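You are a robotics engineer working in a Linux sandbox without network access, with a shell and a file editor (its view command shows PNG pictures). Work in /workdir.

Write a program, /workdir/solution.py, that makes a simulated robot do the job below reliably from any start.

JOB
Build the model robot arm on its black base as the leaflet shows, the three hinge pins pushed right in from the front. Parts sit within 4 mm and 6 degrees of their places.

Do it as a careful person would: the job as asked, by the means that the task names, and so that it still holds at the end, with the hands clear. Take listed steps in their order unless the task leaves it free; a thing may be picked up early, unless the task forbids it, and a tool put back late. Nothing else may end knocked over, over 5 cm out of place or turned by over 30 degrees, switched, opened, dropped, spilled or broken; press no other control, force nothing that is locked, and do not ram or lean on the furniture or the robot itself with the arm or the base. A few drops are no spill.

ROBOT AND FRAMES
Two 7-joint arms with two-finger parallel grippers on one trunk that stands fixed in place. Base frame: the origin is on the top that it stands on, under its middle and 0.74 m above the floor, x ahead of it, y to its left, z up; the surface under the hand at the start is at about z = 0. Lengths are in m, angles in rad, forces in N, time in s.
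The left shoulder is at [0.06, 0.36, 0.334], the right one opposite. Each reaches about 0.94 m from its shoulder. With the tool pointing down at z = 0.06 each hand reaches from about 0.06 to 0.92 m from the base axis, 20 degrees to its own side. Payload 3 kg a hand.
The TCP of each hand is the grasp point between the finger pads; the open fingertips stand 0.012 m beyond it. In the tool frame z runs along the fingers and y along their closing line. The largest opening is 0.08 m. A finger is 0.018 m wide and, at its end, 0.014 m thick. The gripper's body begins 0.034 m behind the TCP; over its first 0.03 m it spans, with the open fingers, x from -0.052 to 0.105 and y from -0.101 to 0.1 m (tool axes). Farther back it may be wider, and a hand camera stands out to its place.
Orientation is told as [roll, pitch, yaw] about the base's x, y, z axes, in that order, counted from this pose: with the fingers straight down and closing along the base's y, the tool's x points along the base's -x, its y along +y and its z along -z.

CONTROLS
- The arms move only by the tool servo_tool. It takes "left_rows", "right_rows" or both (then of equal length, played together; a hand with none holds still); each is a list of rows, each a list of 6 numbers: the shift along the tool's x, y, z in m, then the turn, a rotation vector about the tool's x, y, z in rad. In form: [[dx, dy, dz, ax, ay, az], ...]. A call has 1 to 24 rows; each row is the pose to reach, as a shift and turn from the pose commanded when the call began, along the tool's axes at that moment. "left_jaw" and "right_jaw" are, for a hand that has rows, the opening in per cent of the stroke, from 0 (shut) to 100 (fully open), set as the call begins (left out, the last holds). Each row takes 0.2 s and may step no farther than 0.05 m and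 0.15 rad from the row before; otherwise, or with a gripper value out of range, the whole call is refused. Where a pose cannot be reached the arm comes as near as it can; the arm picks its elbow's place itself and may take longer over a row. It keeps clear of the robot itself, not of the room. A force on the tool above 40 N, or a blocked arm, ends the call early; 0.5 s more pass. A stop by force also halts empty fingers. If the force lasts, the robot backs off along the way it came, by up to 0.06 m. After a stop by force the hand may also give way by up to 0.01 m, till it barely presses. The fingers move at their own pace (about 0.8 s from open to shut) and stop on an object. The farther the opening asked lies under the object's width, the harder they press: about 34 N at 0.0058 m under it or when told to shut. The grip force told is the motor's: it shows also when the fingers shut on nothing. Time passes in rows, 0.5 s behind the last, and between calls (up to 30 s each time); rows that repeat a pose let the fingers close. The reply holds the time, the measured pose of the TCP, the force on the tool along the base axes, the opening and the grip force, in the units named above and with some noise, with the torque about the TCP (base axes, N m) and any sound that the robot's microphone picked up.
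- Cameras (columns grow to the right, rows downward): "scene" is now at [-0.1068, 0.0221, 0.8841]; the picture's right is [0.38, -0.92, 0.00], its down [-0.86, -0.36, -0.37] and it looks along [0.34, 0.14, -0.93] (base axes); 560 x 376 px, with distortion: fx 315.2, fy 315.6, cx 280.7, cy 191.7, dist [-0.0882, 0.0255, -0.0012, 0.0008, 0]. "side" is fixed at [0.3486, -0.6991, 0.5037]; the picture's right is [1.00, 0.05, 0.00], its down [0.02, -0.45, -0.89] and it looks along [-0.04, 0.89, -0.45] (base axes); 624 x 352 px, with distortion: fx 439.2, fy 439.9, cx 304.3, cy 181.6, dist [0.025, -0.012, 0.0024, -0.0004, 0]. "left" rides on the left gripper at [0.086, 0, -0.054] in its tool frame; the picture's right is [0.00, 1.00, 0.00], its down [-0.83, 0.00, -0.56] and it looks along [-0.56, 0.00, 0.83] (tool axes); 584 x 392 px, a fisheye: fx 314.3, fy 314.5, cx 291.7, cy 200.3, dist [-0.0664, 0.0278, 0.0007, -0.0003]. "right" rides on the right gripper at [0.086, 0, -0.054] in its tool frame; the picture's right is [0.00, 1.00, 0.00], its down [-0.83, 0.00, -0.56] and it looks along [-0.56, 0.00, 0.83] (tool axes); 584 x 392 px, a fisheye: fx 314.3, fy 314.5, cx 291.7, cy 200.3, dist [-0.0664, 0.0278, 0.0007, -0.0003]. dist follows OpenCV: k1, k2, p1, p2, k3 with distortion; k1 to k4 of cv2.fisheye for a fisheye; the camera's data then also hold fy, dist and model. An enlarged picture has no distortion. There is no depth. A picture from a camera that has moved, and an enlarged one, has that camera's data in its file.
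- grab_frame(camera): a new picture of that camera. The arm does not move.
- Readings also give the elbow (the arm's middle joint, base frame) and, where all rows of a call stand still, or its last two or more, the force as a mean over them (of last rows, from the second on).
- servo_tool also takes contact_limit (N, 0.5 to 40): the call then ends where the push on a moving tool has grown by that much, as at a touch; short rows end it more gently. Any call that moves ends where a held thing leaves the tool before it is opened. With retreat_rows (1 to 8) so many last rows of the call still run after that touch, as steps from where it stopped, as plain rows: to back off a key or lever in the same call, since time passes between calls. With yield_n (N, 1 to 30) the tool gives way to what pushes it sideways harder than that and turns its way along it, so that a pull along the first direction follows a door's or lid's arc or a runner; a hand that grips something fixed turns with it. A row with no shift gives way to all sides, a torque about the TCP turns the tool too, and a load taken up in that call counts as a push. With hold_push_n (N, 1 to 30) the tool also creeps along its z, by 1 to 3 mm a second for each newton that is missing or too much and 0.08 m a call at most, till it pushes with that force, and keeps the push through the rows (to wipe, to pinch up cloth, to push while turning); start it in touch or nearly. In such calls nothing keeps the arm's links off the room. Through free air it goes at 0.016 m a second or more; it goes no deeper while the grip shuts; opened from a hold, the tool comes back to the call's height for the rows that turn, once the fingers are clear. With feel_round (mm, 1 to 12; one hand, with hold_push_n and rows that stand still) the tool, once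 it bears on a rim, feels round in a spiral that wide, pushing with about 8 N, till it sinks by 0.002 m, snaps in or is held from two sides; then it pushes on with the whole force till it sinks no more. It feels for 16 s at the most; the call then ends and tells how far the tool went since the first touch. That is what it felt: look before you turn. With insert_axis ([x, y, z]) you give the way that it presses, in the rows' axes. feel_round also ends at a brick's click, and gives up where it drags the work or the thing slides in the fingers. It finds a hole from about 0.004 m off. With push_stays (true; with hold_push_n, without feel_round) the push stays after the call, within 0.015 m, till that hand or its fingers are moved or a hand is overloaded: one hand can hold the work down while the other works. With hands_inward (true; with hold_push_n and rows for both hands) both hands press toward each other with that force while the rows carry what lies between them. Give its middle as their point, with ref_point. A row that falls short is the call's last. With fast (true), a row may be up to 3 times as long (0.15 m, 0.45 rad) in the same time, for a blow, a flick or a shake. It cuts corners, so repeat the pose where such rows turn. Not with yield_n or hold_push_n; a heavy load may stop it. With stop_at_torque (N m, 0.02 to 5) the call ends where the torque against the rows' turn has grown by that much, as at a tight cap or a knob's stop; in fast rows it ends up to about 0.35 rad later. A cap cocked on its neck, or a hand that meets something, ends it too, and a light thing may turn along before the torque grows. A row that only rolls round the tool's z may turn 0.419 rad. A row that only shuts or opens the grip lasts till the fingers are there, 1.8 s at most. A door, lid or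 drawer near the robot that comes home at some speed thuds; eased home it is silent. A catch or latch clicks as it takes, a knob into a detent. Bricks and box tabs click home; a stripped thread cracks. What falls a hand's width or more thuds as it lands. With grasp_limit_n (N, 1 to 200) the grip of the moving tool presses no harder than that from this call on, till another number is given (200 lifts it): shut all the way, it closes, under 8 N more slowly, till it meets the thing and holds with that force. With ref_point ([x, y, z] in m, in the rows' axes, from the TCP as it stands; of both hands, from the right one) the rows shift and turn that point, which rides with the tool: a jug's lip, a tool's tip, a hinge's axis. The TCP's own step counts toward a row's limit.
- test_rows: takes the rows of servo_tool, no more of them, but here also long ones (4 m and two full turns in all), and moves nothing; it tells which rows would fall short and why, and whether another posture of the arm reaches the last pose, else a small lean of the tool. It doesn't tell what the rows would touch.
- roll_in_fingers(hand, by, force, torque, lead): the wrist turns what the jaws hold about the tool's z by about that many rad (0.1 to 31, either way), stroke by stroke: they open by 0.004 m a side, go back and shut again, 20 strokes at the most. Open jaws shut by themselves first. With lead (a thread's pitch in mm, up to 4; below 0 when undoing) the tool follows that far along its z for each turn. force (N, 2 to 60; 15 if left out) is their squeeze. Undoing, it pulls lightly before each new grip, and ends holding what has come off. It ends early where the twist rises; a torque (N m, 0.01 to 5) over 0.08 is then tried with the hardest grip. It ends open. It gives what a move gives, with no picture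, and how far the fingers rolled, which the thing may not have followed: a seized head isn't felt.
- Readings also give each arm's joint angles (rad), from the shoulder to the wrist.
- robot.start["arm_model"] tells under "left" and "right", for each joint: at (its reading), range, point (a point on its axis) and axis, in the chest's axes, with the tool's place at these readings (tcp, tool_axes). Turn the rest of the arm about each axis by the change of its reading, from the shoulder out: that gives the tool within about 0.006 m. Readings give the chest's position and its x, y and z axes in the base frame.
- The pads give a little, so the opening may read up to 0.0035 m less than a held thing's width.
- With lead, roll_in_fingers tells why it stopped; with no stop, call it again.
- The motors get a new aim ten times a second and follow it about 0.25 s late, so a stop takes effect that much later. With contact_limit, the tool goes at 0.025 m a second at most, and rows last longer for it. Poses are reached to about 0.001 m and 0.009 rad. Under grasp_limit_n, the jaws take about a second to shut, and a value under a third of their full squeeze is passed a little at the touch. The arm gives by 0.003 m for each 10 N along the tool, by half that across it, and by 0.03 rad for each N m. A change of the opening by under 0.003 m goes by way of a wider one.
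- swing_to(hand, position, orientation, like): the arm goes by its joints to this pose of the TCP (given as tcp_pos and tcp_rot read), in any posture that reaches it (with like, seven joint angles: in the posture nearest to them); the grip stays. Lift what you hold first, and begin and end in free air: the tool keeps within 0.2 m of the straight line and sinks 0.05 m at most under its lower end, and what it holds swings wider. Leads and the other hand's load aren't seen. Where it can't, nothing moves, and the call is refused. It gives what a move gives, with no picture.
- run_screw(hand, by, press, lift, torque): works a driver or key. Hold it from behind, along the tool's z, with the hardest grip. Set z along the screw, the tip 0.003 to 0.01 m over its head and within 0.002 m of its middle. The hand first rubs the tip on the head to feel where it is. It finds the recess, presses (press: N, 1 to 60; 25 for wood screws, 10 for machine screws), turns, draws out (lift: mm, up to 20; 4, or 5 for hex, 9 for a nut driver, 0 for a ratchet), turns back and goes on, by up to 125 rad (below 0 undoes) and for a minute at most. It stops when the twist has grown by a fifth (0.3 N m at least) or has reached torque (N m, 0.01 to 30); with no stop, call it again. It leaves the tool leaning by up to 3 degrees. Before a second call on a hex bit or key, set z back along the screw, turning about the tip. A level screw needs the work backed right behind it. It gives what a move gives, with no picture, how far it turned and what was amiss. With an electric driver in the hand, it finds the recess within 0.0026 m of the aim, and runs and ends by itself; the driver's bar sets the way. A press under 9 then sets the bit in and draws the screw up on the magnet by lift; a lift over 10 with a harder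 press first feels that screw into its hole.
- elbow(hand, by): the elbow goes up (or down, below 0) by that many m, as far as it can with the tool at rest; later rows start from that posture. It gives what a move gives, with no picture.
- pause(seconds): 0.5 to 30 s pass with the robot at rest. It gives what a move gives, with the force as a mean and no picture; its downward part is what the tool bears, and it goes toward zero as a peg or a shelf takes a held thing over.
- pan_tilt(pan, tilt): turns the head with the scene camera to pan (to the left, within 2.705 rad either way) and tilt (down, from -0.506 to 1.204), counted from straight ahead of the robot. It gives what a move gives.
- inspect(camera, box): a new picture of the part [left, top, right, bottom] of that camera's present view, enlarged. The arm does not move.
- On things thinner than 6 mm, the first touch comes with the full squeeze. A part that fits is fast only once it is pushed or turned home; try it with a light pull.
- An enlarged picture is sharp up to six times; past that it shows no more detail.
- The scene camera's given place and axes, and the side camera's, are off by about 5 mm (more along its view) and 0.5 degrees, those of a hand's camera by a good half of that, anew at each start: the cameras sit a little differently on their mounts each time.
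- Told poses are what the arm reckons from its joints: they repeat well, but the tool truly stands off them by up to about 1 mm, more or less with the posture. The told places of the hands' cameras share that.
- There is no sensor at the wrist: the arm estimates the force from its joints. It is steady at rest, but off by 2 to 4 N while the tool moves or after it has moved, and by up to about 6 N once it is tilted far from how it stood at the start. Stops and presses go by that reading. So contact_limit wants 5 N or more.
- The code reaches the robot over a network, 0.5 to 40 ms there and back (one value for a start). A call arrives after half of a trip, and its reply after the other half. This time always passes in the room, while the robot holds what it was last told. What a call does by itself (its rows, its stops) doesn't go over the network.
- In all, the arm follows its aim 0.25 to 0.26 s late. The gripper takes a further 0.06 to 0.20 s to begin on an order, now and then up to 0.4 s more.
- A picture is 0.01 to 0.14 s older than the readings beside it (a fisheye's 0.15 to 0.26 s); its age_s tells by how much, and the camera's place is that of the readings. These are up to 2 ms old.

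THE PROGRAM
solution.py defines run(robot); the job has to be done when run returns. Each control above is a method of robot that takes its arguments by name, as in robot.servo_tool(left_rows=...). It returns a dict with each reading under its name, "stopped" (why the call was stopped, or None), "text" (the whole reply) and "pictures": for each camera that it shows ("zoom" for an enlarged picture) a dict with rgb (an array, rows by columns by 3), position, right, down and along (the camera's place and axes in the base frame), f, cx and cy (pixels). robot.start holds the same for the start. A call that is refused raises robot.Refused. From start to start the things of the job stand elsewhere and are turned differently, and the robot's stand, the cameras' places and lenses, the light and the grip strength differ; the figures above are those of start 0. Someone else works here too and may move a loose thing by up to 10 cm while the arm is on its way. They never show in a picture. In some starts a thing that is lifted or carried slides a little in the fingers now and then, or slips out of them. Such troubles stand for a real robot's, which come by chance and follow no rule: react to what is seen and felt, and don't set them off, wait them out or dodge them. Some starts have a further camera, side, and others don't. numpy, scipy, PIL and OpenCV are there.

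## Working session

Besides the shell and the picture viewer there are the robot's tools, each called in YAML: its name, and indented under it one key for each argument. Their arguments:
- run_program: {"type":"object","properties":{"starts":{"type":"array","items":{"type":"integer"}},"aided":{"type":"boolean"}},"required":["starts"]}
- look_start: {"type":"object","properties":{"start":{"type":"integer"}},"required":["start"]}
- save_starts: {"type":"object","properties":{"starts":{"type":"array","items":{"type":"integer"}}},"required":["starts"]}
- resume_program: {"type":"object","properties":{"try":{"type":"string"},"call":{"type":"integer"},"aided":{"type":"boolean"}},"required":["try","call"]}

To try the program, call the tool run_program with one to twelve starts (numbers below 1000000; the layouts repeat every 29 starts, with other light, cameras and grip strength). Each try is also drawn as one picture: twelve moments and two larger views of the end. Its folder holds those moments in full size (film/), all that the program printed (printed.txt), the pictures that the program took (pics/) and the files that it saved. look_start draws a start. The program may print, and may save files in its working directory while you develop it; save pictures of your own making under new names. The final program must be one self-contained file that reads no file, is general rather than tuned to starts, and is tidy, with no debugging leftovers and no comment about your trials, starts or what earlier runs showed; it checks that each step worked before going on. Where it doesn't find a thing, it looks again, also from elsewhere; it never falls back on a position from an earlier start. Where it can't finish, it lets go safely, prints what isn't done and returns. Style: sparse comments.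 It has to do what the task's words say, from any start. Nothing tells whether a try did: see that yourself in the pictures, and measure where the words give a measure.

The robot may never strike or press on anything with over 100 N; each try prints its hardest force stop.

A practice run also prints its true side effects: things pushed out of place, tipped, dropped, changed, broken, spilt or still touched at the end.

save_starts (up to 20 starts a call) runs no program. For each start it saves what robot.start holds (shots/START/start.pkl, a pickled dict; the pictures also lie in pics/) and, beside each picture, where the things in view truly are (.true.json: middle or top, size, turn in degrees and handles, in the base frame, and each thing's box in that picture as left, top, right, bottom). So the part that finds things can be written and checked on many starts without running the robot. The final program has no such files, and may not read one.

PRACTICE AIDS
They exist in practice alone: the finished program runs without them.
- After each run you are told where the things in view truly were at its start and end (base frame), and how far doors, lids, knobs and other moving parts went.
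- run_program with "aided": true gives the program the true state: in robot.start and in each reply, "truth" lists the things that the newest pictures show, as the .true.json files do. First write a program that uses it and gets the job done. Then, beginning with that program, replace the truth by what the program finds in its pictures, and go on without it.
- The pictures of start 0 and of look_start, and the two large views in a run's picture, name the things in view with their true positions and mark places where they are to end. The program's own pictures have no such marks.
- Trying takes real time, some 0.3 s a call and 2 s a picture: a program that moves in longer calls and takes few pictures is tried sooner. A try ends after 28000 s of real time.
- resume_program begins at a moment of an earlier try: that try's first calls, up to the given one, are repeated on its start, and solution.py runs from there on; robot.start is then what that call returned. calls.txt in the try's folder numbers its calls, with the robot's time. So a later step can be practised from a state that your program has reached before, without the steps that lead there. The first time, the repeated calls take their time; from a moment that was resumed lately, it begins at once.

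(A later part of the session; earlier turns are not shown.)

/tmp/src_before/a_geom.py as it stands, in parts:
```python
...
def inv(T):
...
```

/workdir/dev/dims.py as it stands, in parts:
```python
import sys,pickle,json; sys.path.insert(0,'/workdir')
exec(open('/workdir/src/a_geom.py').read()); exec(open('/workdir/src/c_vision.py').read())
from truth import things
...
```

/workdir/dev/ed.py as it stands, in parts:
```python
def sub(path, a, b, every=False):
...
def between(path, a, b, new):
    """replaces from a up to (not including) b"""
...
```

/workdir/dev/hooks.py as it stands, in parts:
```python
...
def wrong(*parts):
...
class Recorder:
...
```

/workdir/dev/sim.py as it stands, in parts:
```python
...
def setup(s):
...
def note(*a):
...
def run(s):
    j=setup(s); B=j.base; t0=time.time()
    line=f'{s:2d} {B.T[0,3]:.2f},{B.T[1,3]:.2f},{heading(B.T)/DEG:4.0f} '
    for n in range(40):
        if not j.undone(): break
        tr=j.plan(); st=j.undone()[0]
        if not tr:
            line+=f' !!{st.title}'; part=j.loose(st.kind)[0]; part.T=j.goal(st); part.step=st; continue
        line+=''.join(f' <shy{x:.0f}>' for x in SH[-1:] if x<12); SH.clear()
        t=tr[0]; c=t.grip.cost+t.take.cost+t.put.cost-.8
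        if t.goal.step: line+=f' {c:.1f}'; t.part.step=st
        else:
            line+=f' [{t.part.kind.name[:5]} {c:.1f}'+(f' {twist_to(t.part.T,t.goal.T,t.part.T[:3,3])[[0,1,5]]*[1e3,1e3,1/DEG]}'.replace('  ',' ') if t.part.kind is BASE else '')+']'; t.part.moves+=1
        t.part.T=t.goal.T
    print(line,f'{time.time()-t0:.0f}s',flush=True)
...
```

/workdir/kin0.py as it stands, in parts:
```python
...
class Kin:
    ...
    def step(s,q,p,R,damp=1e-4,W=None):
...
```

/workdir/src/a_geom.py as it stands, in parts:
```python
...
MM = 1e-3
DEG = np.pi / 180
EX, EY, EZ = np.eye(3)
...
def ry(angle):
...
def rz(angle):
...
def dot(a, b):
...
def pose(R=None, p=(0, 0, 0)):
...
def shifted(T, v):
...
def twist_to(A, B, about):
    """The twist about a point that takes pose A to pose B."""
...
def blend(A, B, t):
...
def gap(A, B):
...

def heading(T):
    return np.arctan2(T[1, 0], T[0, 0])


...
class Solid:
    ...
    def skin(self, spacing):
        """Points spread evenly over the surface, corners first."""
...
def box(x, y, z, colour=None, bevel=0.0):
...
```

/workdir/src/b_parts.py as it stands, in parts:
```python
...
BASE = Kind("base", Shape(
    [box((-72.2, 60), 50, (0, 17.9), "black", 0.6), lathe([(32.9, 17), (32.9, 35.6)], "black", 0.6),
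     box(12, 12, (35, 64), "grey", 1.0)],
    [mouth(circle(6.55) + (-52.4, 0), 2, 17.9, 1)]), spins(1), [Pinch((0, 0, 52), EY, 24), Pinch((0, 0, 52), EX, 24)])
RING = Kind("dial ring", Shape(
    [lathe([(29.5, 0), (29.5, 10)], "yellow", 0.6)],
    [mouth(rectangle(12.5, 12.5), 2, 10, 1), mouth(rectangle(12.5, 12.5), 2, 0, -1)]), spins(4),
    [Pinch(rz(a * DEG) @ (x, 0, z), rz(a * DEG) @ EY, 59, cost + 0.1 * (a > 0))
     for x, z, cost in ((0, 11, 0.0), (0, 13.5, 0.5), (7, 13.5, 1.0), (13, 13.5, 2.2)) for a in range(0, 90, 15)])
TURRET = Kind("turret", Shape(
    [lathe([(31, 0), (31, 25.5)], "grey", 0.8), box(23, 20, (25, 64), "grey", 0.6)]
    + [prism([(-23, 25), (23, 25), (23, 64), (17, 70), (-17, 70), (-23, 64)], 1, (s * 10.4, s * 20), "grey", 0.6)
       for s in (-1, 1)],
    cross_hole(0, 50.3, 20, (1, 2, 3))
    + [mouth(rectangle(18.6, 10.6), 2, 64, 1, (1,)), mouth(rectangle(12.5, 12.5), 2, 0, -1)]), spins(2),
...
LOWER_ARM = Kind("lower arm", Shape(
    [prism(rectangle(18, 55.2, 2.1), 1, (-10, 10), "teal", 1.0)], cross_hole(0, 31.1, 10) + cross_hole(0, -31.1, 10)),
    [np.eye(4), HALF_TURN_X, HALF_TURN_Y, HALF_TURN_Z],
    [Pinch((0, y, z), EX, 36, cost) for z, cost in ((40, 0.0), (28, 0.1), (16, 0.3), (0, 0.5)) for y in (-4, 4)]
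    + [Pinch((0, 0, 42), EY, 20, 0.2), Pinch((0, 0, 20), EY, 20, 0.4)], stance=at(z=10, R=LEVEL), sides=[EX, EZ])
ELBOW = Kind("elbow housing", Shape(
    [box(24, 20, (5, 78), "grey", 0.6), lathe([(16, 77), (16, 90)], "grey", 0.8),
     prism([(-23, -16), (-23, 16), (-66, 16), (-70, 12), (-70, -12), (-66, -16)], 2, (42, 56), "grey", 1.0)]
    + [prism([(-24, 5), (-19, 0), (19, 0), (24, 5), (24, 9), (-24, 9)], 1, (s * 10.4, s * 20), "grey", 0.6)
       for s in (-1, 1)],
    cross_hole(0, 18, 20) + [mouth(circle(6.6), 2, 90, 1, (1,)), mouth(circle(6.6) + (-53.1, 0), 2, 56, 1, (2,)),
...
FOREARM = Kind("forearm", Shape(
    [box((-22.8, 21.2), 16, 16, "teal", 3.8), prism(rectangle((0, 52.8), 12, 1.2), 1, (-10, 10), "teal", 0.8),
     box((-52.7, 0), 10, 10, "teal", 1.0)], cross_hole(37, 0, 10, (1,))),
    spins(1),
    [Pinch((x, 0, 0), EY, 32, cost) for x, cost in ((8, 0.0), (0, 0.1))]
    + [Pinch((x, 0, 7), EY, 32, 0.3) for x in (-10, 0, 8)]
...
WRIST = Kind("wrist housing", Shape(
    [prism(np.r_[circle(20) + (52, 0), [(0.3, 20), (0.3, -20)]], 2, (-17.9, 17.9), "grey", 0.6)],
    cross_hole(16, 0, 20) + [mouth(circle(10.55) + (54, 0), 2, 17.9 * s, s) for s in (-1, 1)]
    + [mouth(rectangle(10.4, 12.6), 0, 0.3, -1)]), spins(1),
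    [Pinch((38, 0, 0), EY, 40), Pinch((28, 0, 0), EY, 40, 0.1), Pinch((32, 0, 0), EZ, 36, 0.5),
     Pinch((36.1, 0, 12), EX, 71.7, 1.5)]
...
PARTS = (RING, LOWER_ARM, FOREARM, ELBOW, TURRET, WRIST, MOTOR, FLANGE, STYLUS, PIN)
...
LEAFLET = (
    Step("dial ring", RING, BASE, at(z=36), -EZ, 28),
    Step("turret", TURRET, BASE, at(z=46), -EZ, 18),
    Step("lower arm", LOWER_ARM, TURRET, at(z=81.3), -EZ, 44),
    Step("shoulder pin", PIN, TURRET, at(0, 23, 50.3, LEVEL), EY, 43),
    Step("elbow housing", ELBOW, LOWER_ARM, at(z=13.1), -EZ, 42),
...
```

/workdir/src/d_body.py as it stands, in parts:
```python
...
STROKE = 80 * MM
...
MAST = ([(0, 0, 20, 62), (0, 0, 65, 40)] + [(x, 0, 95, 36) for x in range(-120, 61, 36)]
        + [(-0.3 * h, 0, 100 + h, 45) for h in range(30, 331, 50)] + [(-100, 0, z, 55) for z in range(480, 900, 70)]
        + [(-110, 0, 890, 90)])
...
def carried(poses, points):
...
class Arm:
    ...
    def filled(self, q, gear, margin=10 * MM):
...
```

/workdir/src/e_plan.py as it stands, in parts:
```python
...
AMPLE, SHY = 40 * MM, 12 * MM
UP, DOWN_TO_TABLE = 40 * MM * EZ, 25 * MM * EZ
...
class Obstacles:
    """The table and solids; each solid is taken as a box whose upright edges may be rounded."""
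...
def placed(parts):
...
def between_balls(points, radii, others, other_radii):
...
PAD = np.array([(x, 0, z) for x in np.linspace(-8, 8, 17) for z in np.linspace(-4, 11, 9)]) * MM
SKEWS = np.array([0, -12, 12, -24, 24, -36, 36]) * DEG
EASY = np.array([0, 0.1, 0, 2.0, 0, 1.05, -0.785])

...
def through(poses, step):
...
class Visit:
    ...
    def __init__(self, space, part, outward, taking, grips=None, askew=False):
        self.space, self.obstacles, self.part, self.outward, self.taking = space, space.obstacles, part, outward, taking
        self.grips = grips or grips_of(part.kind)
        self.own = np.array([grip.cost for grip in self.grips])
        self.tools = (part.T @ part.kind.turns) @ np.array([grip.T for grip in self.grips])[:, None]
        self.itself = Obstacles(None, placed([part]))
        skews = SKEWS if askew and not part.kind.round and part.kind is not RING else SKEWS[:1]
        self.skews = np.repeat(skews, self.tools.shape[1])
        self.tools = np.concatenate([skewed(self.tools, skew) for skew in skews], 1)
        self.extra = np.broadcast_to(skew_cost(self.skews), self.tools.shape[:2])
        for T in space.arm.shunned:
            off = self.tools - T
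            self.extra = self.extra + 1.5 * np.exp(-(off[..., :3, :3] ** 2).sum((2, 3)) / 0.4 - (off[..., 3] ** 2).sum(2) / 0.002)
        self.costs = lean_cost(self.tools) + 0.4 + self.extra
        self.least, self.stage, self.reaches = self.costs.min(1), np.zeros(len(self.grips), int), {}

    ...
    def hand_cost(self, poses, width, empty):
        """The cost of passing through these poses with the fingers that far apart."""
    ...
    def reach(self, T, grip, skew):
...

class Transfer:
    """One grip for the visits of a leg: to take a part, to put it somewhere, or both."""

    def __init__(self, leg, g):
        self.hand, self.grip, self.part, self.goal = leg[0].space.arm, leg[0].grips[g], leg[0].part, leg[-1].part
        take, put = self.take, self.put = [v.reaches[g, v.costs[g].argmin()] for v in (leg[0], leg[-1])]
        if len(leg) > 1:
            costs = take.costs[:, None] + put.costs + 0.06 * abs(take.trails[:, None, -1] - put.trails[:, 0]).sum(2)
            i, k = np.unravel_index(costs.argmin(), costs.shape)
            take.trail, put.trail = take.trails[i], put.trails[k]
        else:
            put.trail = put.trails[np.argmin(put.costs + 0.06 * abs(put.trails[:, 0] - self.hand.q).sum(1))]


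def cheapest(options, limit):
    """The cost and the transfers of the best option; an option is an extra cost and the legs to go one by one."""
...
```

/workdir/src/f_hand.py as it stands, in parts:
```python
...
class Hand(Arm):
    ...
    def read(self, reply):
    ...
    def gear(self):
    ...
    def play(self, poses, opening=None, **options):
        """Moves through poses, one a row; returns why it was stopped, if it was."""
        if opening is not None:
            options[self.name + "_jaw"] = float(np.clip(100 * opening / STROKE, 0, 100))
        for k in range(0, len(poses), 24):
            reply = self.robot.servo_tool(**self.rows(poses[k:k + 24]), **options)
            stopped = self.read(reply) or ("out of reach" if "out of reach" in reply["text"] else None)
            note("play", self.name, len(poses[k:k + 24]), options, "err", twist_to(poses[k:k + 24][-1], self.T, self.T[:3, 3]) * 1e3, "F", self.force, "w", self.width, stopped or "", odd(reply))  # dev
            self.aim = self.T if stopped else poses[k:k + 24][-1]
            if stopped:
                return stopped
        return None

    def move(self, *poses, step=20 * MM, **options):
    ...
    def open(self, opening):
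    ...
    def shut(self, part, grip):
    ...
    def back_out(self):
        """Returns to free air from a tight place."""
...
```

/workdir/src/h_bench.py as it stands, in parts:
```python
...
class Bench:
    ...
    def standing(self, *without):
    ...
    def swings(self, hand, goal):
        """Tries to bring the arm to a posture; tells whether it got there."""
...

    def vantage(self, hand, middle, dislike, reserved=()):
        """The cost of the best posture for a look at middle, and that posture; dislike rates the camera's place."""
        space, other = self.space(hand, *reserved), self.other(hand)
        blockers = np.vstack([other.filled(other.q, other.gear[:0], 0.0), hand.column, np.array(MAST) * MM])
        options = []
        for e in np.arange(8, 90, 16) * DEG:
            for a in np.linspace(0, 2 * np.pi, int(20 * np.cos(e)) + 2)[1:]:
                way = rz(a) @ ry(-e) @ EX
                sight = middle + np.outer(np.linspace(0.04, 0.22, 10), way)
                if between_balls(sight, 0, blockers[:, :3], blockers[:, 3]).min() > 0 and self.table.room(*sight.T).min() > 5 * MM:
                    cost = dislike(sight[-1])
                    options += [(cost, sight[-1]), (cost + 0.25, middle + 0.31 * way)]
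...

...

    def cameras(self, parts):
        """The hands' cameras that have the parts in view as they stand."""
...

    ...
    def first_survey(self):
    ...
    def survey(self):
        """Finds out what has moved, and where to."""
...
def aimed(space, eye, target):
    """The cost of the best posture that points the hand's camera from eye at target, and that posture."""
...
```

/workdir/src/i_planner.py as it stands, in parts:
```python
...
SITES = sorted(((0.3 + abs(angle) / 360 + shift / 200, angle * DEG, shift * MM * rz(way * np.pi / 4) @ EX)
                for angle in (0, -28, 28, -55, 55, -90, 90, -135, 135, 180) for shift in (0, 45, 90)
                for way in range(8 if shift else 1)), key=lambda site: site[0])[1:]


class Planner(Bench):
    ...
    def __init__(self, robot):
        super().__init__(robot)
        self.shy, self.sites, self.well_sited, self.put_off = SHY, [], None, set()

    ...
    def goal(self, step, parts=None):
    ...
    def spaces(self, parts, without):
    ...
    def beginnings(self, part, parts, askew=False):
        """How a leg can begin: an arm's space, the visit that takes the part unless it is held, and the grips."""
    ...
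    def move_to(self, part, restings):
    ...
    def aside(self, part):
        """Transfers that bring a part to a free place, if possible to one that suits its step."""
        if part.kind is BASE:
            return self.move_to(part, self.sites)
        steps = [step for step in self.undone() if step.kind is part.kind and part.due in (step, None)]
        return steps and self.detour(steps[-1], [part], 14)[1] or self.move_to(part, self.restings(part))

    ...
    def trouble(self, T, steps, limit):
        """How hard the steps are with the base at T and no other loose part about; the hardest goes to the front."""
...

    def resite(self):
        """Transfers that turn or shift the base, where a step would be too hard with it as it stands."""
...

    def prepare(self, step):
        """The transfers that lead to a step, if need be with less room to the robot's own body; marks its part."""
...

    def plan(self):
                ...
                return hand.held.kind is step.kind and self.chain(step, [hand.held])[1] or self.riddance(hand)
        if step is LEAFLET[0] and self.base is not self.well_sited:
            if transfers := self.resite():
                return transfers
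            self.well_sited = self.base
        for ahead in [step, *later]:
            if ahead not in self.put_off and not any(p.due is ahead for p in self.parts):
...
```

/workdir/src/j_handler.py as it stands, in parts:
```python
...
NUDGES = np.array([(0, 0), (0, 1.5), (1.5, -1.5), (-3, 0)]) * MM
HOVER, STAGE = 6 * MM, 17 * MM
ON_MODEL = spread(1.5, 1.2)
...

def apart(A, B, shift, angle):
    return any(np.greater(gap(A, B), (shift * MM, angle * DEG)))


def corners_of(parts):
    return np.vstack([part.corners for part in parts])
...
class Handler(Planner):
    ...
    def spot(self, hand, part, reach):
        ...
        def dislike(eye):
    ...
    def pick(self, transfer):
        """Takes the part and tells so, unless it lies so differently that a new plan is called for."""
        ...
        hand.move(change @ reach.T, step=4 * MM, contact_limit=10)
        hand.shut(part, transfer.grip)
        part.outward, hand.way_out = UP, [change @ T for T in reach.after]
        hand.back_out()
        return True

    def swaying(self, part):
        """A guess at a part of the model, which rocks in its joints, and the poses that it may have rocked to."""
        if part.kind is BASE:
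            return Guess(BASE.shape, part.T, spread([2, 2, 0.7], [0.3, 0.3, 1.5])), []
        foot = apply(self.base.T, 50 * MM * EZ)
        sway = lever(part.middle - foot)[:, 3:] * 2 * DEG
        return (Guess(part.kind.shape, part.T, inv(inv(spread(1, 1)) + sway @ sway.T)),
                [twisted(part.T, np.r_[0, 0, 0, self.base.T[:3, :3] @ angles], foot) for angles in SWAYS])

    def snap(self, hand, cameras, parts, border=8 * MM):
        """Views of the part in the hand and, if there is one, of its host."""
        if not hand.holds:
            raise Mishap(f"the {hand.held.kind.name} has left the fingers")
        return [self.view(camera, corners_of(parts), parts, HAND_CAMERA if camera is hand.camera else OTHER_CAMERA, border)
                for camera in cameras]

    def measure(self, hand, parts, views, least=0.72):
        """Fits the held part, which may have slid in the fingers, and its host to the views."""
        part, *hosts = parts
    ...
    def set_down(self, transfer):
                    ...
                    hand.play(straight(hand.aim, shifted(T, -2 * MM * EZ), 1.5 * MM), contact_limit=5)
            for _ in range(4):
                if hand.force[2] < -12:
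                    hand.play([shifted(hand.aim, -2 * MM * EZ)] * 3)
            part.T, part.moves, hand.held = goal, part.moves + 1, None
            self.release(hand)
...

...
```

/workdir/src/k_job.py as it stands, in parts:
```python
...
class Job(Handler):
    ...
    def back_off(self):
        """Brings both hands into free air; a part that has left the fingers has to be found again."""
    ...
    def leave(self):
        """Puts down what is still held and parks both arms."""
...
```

```bash
cd /workdir; export OMP_NUM_THREADS=1 OPENBLAS_NUM_THREADS=1; cat > /tmp/e.py <<'E'
exec(open('/workdir/dev/ed.py').read())
sub('src/e_plan.py','''        skews = SKEWS if askew and not part.kind.round and part.kind is not RING else SKEWS[:1]
''','''        skews = SKEWS[:SKEWABLE.get(part.kind, 1) if askew else 1]
''')
sub('src/e_plan.py','''SKEWS = np.array([0, -12, 12, -24, 24, -36, 36]) * DEG
''','''SKEWS = np.array([0, -12, 12, -24, 24, -34, 34]) * DEG
SKEWABLE = {TURRET: 5, ELBOW: 5, WRIST: 7, FOREARM: 7, LOWER_ARM: 7}
''')
sub('src/e_plan.py','''class Transfer:''','''class Slide(Visit):
    """Ways for a hand to take a part and to slide it over the table to a goal."""

    def __init__(self, space, part, goal):
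        super().__init__(space, part, UP, True)
        self.change = goal @ inv(part.T)

    def loaded_path(self, T, grip):
        end = self.change @ T
        poses = [end, shifted(end, -75 * MM * end[:3, 2])]
        return self.hand_cost([T, *poses], grip.width + 30 * MM, False), poses


class Transfer:''')
between('src/h_bench.py','    def vantage(self','    def cameras(self','''    def vantages(self, hand, middle, dislike, reserved):
        """Postures for a look at middle, the best first; dislike rates the camera's place."""
        space, other = self.space(hand, *reserved), self.other(hand)
        blockers = np.vstack([other.filled(other.q, other.gear[:0], 0.0), hand.column, np.array(MAST) * MM])
        options, found = [], []
        for e in np.arange(8, 90, 16) * DEG:
            for a in np.linspace(0, 2 * np.pi, int(20 * np.cos(e)) + 2)[1:]:
                way = rz(a) @ ry(-e) @ EX
                sight = middle + np.outer(np.linspace(0.04, 0.22, 10), way)
                if between_balls(sight, 0, blockers[:, :3], blockers[:, 3]).min() > 0 and self.table.room(*sight.T).min() > 5 * MM:
                    cost = dislike(sight[-1])
                    options += [(cost, sight[-1]), (cost + 0.25, middle + 0.31 * way)]
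        for n, (cost, eye) in enumerate(sorted(options, key=lambda option: option[0])):
            while found and found[0][0] < cost + 0.3:
                yield heapq.heappop(found)
            extra, q = aimed(space, eye, middle)
            if q is not None:
                heapq.heappush(found, (cost + extra, n, hand, eye, q))
        yield from sorted(found)

    def observer(self, hands, middle, dislike, reserved=()):
        """Brings one of the hands to a good place for a look at middle; gives that hand, if one got there."""
        options, missed = [self.vantages(hand, middle, dislike, reserved) for hand in hands if not hand.held], []
        for cost, _, hand, eye, q in heapq.merge(*options, key=lambda option: option[0]):
            if len(missed) < 4 and all(h is not hand or norm(eye - e) > 0.16 for h, e in missed):
                note("  vantage", hand.name, cost)  # dev
                if self.swings(hand, q):
                    hand.open(STROKE)
                    return hand
                missed.append((hand, eye))
        return None

''')
sub('src/i_planner.py','for angle in (0, -28, 28, -55, 55, -90, 90, -135, 135, 180)','for angle in (0, -28, 28, -55, 55, -90, 90, -135, 135)')
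sub('src/i_planner.py','''key=lambda site: site[0])[1:]
''','''key=lambda site: site[0])[1:]
FOOTPRINT = box((-78, 66), 56, (11, 12)).skin(10 * MM)
''')
sub('src/i_planner.py','self.shy, self.sites, self.well_sited, self.put_off = SHY, [], None, set()','self.shy, self.site, self.slides, self.put_off = SHY, None, 0, set()')
sub('src/i_planner.py','''        if part.kind is BASE:
            return self.move_to(part, self.sites)
''','')
between('src/i_planner.py','    def resite(self)','    def prepare(self','''    def sliding(self, T):
        """The loose parts in the way of the base's slide to T, and the transfers for the slide without them."""
        base = self.base
        swept = carried(np.array(through([base.T, T], 10 * MM)), FOOTPRINT)
        near = [p for p in self.standing(base) if Obstacles(None, placed([p])).room(swept).min() < 6 * MM]
        room = self.table.room(*swept.reshape(-1, 3).T).reshape(len(swept), -1).min(1)
        if room.min() < min(room[0], 6 * MM) or any(p.kind not in PARTS for p in near):
            return near, None
        return near, cheapest([(0, [(Slide(space, base, T),)]) for space in self.spaces(self.standing(*near), base)], 5)[1]

    def best_site(self):
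        """The base's pose, or another one if a step would be too hard with it as it stands."""
        takeable = [part.kind for part in self.parts if part.kind in PARTS
                    and cheapest([(0, [take]) for _, take, _ in self.beginnings(part, [], True)], 9)[1]]
        best, steps = self.base.T, [step for step in LEAFLET if step.kind in takeable]
        least = self.trouble(best, steps, np.inf)
        note("  trouble", least, steps[0].title)  # dev
        for cost, angle, shift in SITES:
            T = pose(rz(angle) @ self.base.T[:3, :3], self.base.T[:3, 3] + shift)
            near, transfers = self.sliding(T) if cost + 0.5 < least else ([], None)
            if transfers and (cost := cost + 0.5 * len(near)) < least:
                cost += self.trouble(T, steps, least - cost)
                if cost < least and all(map(self.aside, near)):
                    note("  site", cost, angle / DEG, shift, [p.kind.name for p in near])  # dev
                    least, best = cost, T
        return best

    def resite(self):
        """The next transfers that bring the base to its site, if it is not there."""
        if self.site is None or self.slides and apart(self.base.T, self.site, 8, 4):
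            self.site = self.best_site()
        if not apart(self.base.T, self.site, 8, 4):
            return None
        near, transfers = self.sliding(self.site)
        return self.aside(near[0]) if near else transfers

''')
sub('src/i_planner.py','''        if step is LEAFLET[0] and self.base is not self.well_sited:
            if transfers := self.resite():
                return transfers
            self.well_sited = self.base
''','''        if step is LEAFLET[0] and self.slides < 4 and (transfers := self.resite()):
            return transfers
''')
sub('src/j_handler.py','''def apart(A, B, shift, angle):
    return any(np.greater(gap(A, B), (shift * MM, angle * DEG)))


''','')
sub('src/a_geom.py','def heading(T):','''def apart(A, B, shift, angle):
    return any(np.greater(gap(A, B), (shift * MM, angle * DEG)))


def heading(T):''')
sub('src/j_handler.py','''        hand.shut(part, transfer.grip)
        part.outward, hand.way_out = UP, [change @ T for T in reach.after]
        hand.back_out()
        return True
''','''        hand.shut(part, transfer.grip)
        part.outward, hand.way_out = UP, [change @ T for T in reach.after]
        (self.slide if part.kind is BASE else Hand.back_out)(hand)
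        return hand.held

    def slide(self, hand):
        """Drags the base, which is too heavy to lift; going in small circles lets it turn with little force."""
        base, start, end = hand.held, hand.aim, hand.way_out[0]
        self.slides += 1
        t = np.linspace(0, 1, int(np.dot(gap(start, end), (1 / MM, 1 / DEG)) * 0.8) + 16)
        swell = np.minimum(np.minimum(t, 1 - t) * len(t) / 5, 1)
        circling = swell[:, None] * (rz(np.arange(len(t)) * 0.75) @ (6 * MM, 0, 3 * MM))
        try:
            for k in range(0, len(t), 12):  # dev
                hand.move(*[shifted(blend(start, end, s), off) for s, off in zip(t[k:k + 12], circling[k:k + 12])])  # dev
            if 0:  # dev
              hand.move(*[shifted(blend(start, end, s), off) for s, off in zip(t, circling)])
        finally:
            hand.way_out = [hand.aim @ inv(end) @ hand.way_out[1]]
            hand.open(STROKE / 1.5)
        hand.back_out()
        self.spot(hand, base, 20 * MM)
''')
sub('src/j_handler.py','''            for _ in range(4):
                if hand.force[2] < -12:
                    hand.play([shifted(hand.aim, -2 * MM * EZ)] * 3)
''','')
E
python /tmp/e.py; cat >> dev/hooks.py <<'E'
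E
python build.py dev; cat build.py; sed -i 's/f.{twist_to(t.part.T,t.goal.T/f'"'"' {twist_to(t.part.T,j.site/; s/        t.part.T=t.goal.T/        t.part.T=j.site if t.part.kind is BASE else t.goal.T/' dev/sim.py; grep -n "j.site" dev/sim.py | cut -c1-250
```

```text
2681 lines
import glob,sys
dev=len(sys.argv)>1
text=''.join(open(f).read() for f in sorted(glob.glob('/workdir/src/*.py')))
if dev: text+='\n\n'+open('/workdir/dev/hooks.py').read()+''.join(open(f).read() for f in sys.argv[2:])
else: text=''.join(l for l in text.splitlines(True) if not l.rstrip().endswith('# dev'))
compile(text,'solution.py','exec'); open('/workdir/solution.py','w').write(text); print(len(text.splitlines()),'lines')
40:        t.part.T=j.site if t.part.kind is BASE else t.goal.T
```

```bash
cd /workdir; export OMP_NUM_THREADS=1 OPENBLAS_NUM_THREADS=1; cat > /tmp/e.py <<'E'
exec(open('/workdir/dev/ed.py').read())
sub('dev/sim.py','twist_to(t.part.T,t.goal.T,','twist_to(t.part.T,j.siting[1],')
sub('dev/sim.py','j.site if','j.siting[1] if')
sub('src/i_planner.py','self.shy, self.site, self.slides, self.put_off = SHY, None, 0, set()','self.shy, self.siting, self.slides, self.put_off = SHY, [], 0, set()')
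between('src/i_planner.py','        if self.site is None or','        return self.aside(near[0])','''        if all(apart(self.base.T, T, 8, 4) for T in self.siting):
            self.siting = [self.base.T, self.best_site()]
        if not apart(self.base.T, self.siting[1], 8, 4):
            return None
        near, transfers = self.sliding(self.siting[1])
''')
sub('src/j_handler.py','''            hand.open(STROKE / 1.5)
''','''            hand.open(STROKE / 1.5)
            base.T = pose(rz(heading(base.T)), base.T[:3, 3] * [1, 1, 0])
''')
sub('src/j_handler.py','@ (6 * MM, 0, 3 * MM))','@ CIRCLE)')
sub('src/j_handler.py','HOVER, STAGE =','CIRCLE = np.array([6, 0, 3]) * MM\nHOVER, STAGE =')
E
python /tmp/e.py; cat > dev/exp_slide.py <<'E'

def run(robot):
    robot = Recorder(robot); job = Job(robot); job.first_survey(); T0 = job.base.T
    for ang in (55, -55, 28, -28):
        T1 = pose(rz(ang * DEG) @ T0[:3, :3], T0[:3, 3])
        near, tr = job.sliding(T1)
        note("try", ang, [p.kind.name for p in near], bool(tr))
        if tr and not near: break
    for k, c in enumerate([(6, 0, 3), (6, 0, 0), (0, 0, 3), (6, 0, 6), (3, 0, 1.5)]):
        CIRCLE[:] = np.array(c) * MM
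        goal = (T1, T0)[k % 2]
        try:
            near, tr = job.sliding(goal); note("SLIDE", c, len(near), heading(job.base.T) / DEG, heading(goal) / DEG)
            job.pick(tr[0])
            note("RESULT", twist_to(goal, job.base.T, goal[:3, 3]) * [1e3, 1e3, 1e3, 1 / DEG, 1 / DEG, 1 / DEG], wrong(job.base))
        except Mishap as m:
            note("MISHAP", m); job.back_off(); job.survey()
    job.leave()
E
sed -i 's/"F", self.force, "w"/"F", self.force, "M", reply[self.name + "_wrist_torque"], "w"/' src/f_hand.py; python build.py dev dev/exp_slide.py; python - <<'E'
import sys; sys.argv=['x']
exec(open('/workdir/dev/sim.py').read())
for s in (12,24,13):
    j=setup(s); T0=j.base.T
    for ang in (55,-55,28,-28):
        t0=time.time(); near,tr=j.sliding(pose(rz(ang*DEG)@T0[:3,:3],T0[:3,3])); print(s,ang,[p.kind.name for p in near],tr and (tr[0].hand.name,round(tr[0].take.cost,2)),round(time.time()-t0,2))
E
```

```text
2701 lines
12 55 ['tool flange'] ('left', np.float64(0.48)) 0.06
12 -55 [] ('left', np.float64(0.18)) 0.02
12 28 [] ('left', np.float64(0.4)) 0.02
12 -28 [] ('left', np.float64(0.18)) 0.02
24 55 [] ('left', np.float64(0.27)) 0.02
24 -55 [] ('left', np.float64(0.51)) 0.02
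24 28 [] ('left', np.float64(0.27)) 0.01
24 -28 [] ('left', np.float64(0.5)) 0.01
13 55 [] ('left', np.float64(0.18)) 0.02
13 -55 [] ('left', np.float64(0.19)) 0.02
13 28 [] ('left', np.float64(0.16)) 0.02
13 -28 [] ('left', np.float64(0.18)) 0.02
```

```bash
cd /workdir && wc -l src/*.py dev/hooks.py dev/exp_slide.py && cat dev/exp_slide.py && cat dev/hooks.py
```

```text
   273 src/a_geom.py
   161 src/b_parts.py
   238 src/c_vision.py
   167 src/d_body.py
   440 src/e_plan.py
   185 src/f_hand.py
   190 src/g_survey.py
   307 src/h_bench.py
   243 src/i_planner.py
   339 src/j_handler.py
    85 src/k_job.py
    53 dev/hooks.py
    18 dev/exp_slide.py
  2699 total

def run(robot):
    robot = Recorder(robot); job = Job(robot); job.first_survey(); T0 = job.base.T
    for ang in (55, -55, 28, -28):
        T1 = pose(rz(ang * DEG) @ T0[:3, :3], T0[:3, 3])
        near, tr = job.sliding(T1)
        note("try", ang, [p.kind.name for p in near], bool(tr))
        if tr and not near: break
    for k, c in enumerate([(6, 0, 3), (6, 0, 0), (0, 0, 3), (6, 0, 6), (3, 0, 1.5)]):
        CIRCLE[:] = np.array(c) * MM
        goal = (T1, T0)[k % 2]
        try:
            near, tr = job.sliding(goal); note("SLIDE", c, len(near), heading(job.base.T) / DEG, heading(goal) / DEG)
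            job.pick(tr[0])
            note("RESULT", twist_to(goal, job.base.T, goal[:3, 3]) * [1e3, 1e3, 1e3, 1 / DEG, 1 / DEG, 1 / DEG], wrong(job.base))
        except Mishap as m:
            note("MISHAP", m); job.back_off(); job.survey()
    job.leave()
import pickle, time
np.set_printoptions(precision=2, suppress=True, linewidth=250)
LAST = []
_T0 = time.process_time(); _N = [0]; _W0 = time.time(); _TRUTH = [[]]
def note(*a):
    with open("log.txt", "a") as f: print(f"{time.process_time()-_T0:3.0f}/{(time.time()-_W0)/60:.1f}", *[f"{x:.3f}" if isinstance(x, float) else str(x).replace("\n", "") for x in a], file=f)
def keep(tag, guesses, views, **more):
    _N[0] += 1
    names = {id(k.shape): k.name for k in KIT}
    rec = dict(tag=tag, guesses=[(names.get(id(g.shape)), g.start, g.T, g.prior, g.about) for g in guesses], more=more,
               views=[dict(rgb=cv2.imencode(".jpg", v.picture.rgb, [1, 97])[1], start=v.start, T=v.picture.T, f=v.picture.f, centre=v.picture.centre, prior=v.prior,
                           hiders=[(names.get(id(s), getattr(s, "width", None)), T) for s, T in v.hiders]) for v in views])
    with open("looks.pkl", "ab") as f: pickle.dump(rec, f)
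    note("  kept", _N[0] - 1, tag)
_S = [0]
def keep_survey(job, sights):
    _S[0] += 1
    if _S[0] == 1: pickle.dump((heights(sights, job.parts, 0.06), [(p.kind.name, p.T) for p in job.parts]), open("map.pkl", "wb"))
    out = [dict(name=s.camera.name, rgb=cv2.imencode(".jpg", s.picture.rgb.clip(0, 255).round().astype(np.uint8), [1, 95])[1], blind=np.packbits(s.picture.blind), T=s.picture.T, f=s.picture.f, centre=s.picture.centre) for s in sights]
    pickle.dump(dict(pics=out, parts=[(p.kind.name, p.T) for p in job.parts]), open(f"survey{_S[0]}.pkl", "wb"))
    note("survey", _S[0], len(sights), "lacking", [k.name for k in job.lacking()])
def wrong(*parts):
    e = []
    for p in parts:
        c = [np.array(t["centre"]) - p.middle for t in _TRUTH[0][:18] if t["name"].endswith(p.kind.name)]
        if not c: return ""
        e.append(min(c, key=np.linalg.norm) * 1e3)
    return "wrong %s" % np.round(e[0] - sum(e[1:]), 1)
def odd(reply):
    usual = ("stops so far", "time", "left_", "right_", "chest", "head", "left joints", "right joints", "stopped")
    return [l for l in reply["text"].splitlines() if not l.startswith(usual)] or ""
def dev_resume(robot):
    if "left" not in robot.start.get("pictures", {}):
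        robot.start["pictures"] = {n: robot.grab_frame(camera=n)["pictures"][n] for n in ("left", "right", "scene")}
class Recorder:
    def __init__(self, robot):
        self.robot, self.Refused, self.start = robot, robot.Refused, robot.start
        self.save("start", {}, robot.start)
    def save(self, name, args, reply):
        if isinstance(reply, dict):
            reply = dict(reply, pictures={k: {a: b for a, b in v.items() if a != "rgb"} for k, v in (reply.get("pictures") or {}).items()})
        with open("calls.pkl", "ab") as f: pickle.dump((name, args, reply), f)
    def __getattr__(self, name):
        def call(**args):
            try: reply = getattr(self.robot, name)(**args)
            except self.Refused as e: self.save(name, args, str(e)); raise
            if reply.get("truth"): _TRUTH[0] = reply["truth"] + _TRUTH[0][:40]
            self.save(name, args, reply); return reply
        return call
def finale(job):
    import resource
    note("END rss", resource.getrusage(resource.RUSAGE_SELF).ru_maxrss // 1024, "began", time.strftime("%H:%M", time.gmtime(_W0)))
    pickle.dump([(p.kind.name, p.step and p.step.title, p.T) for p in job.parts], open("end.pkl", "wb"))
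```

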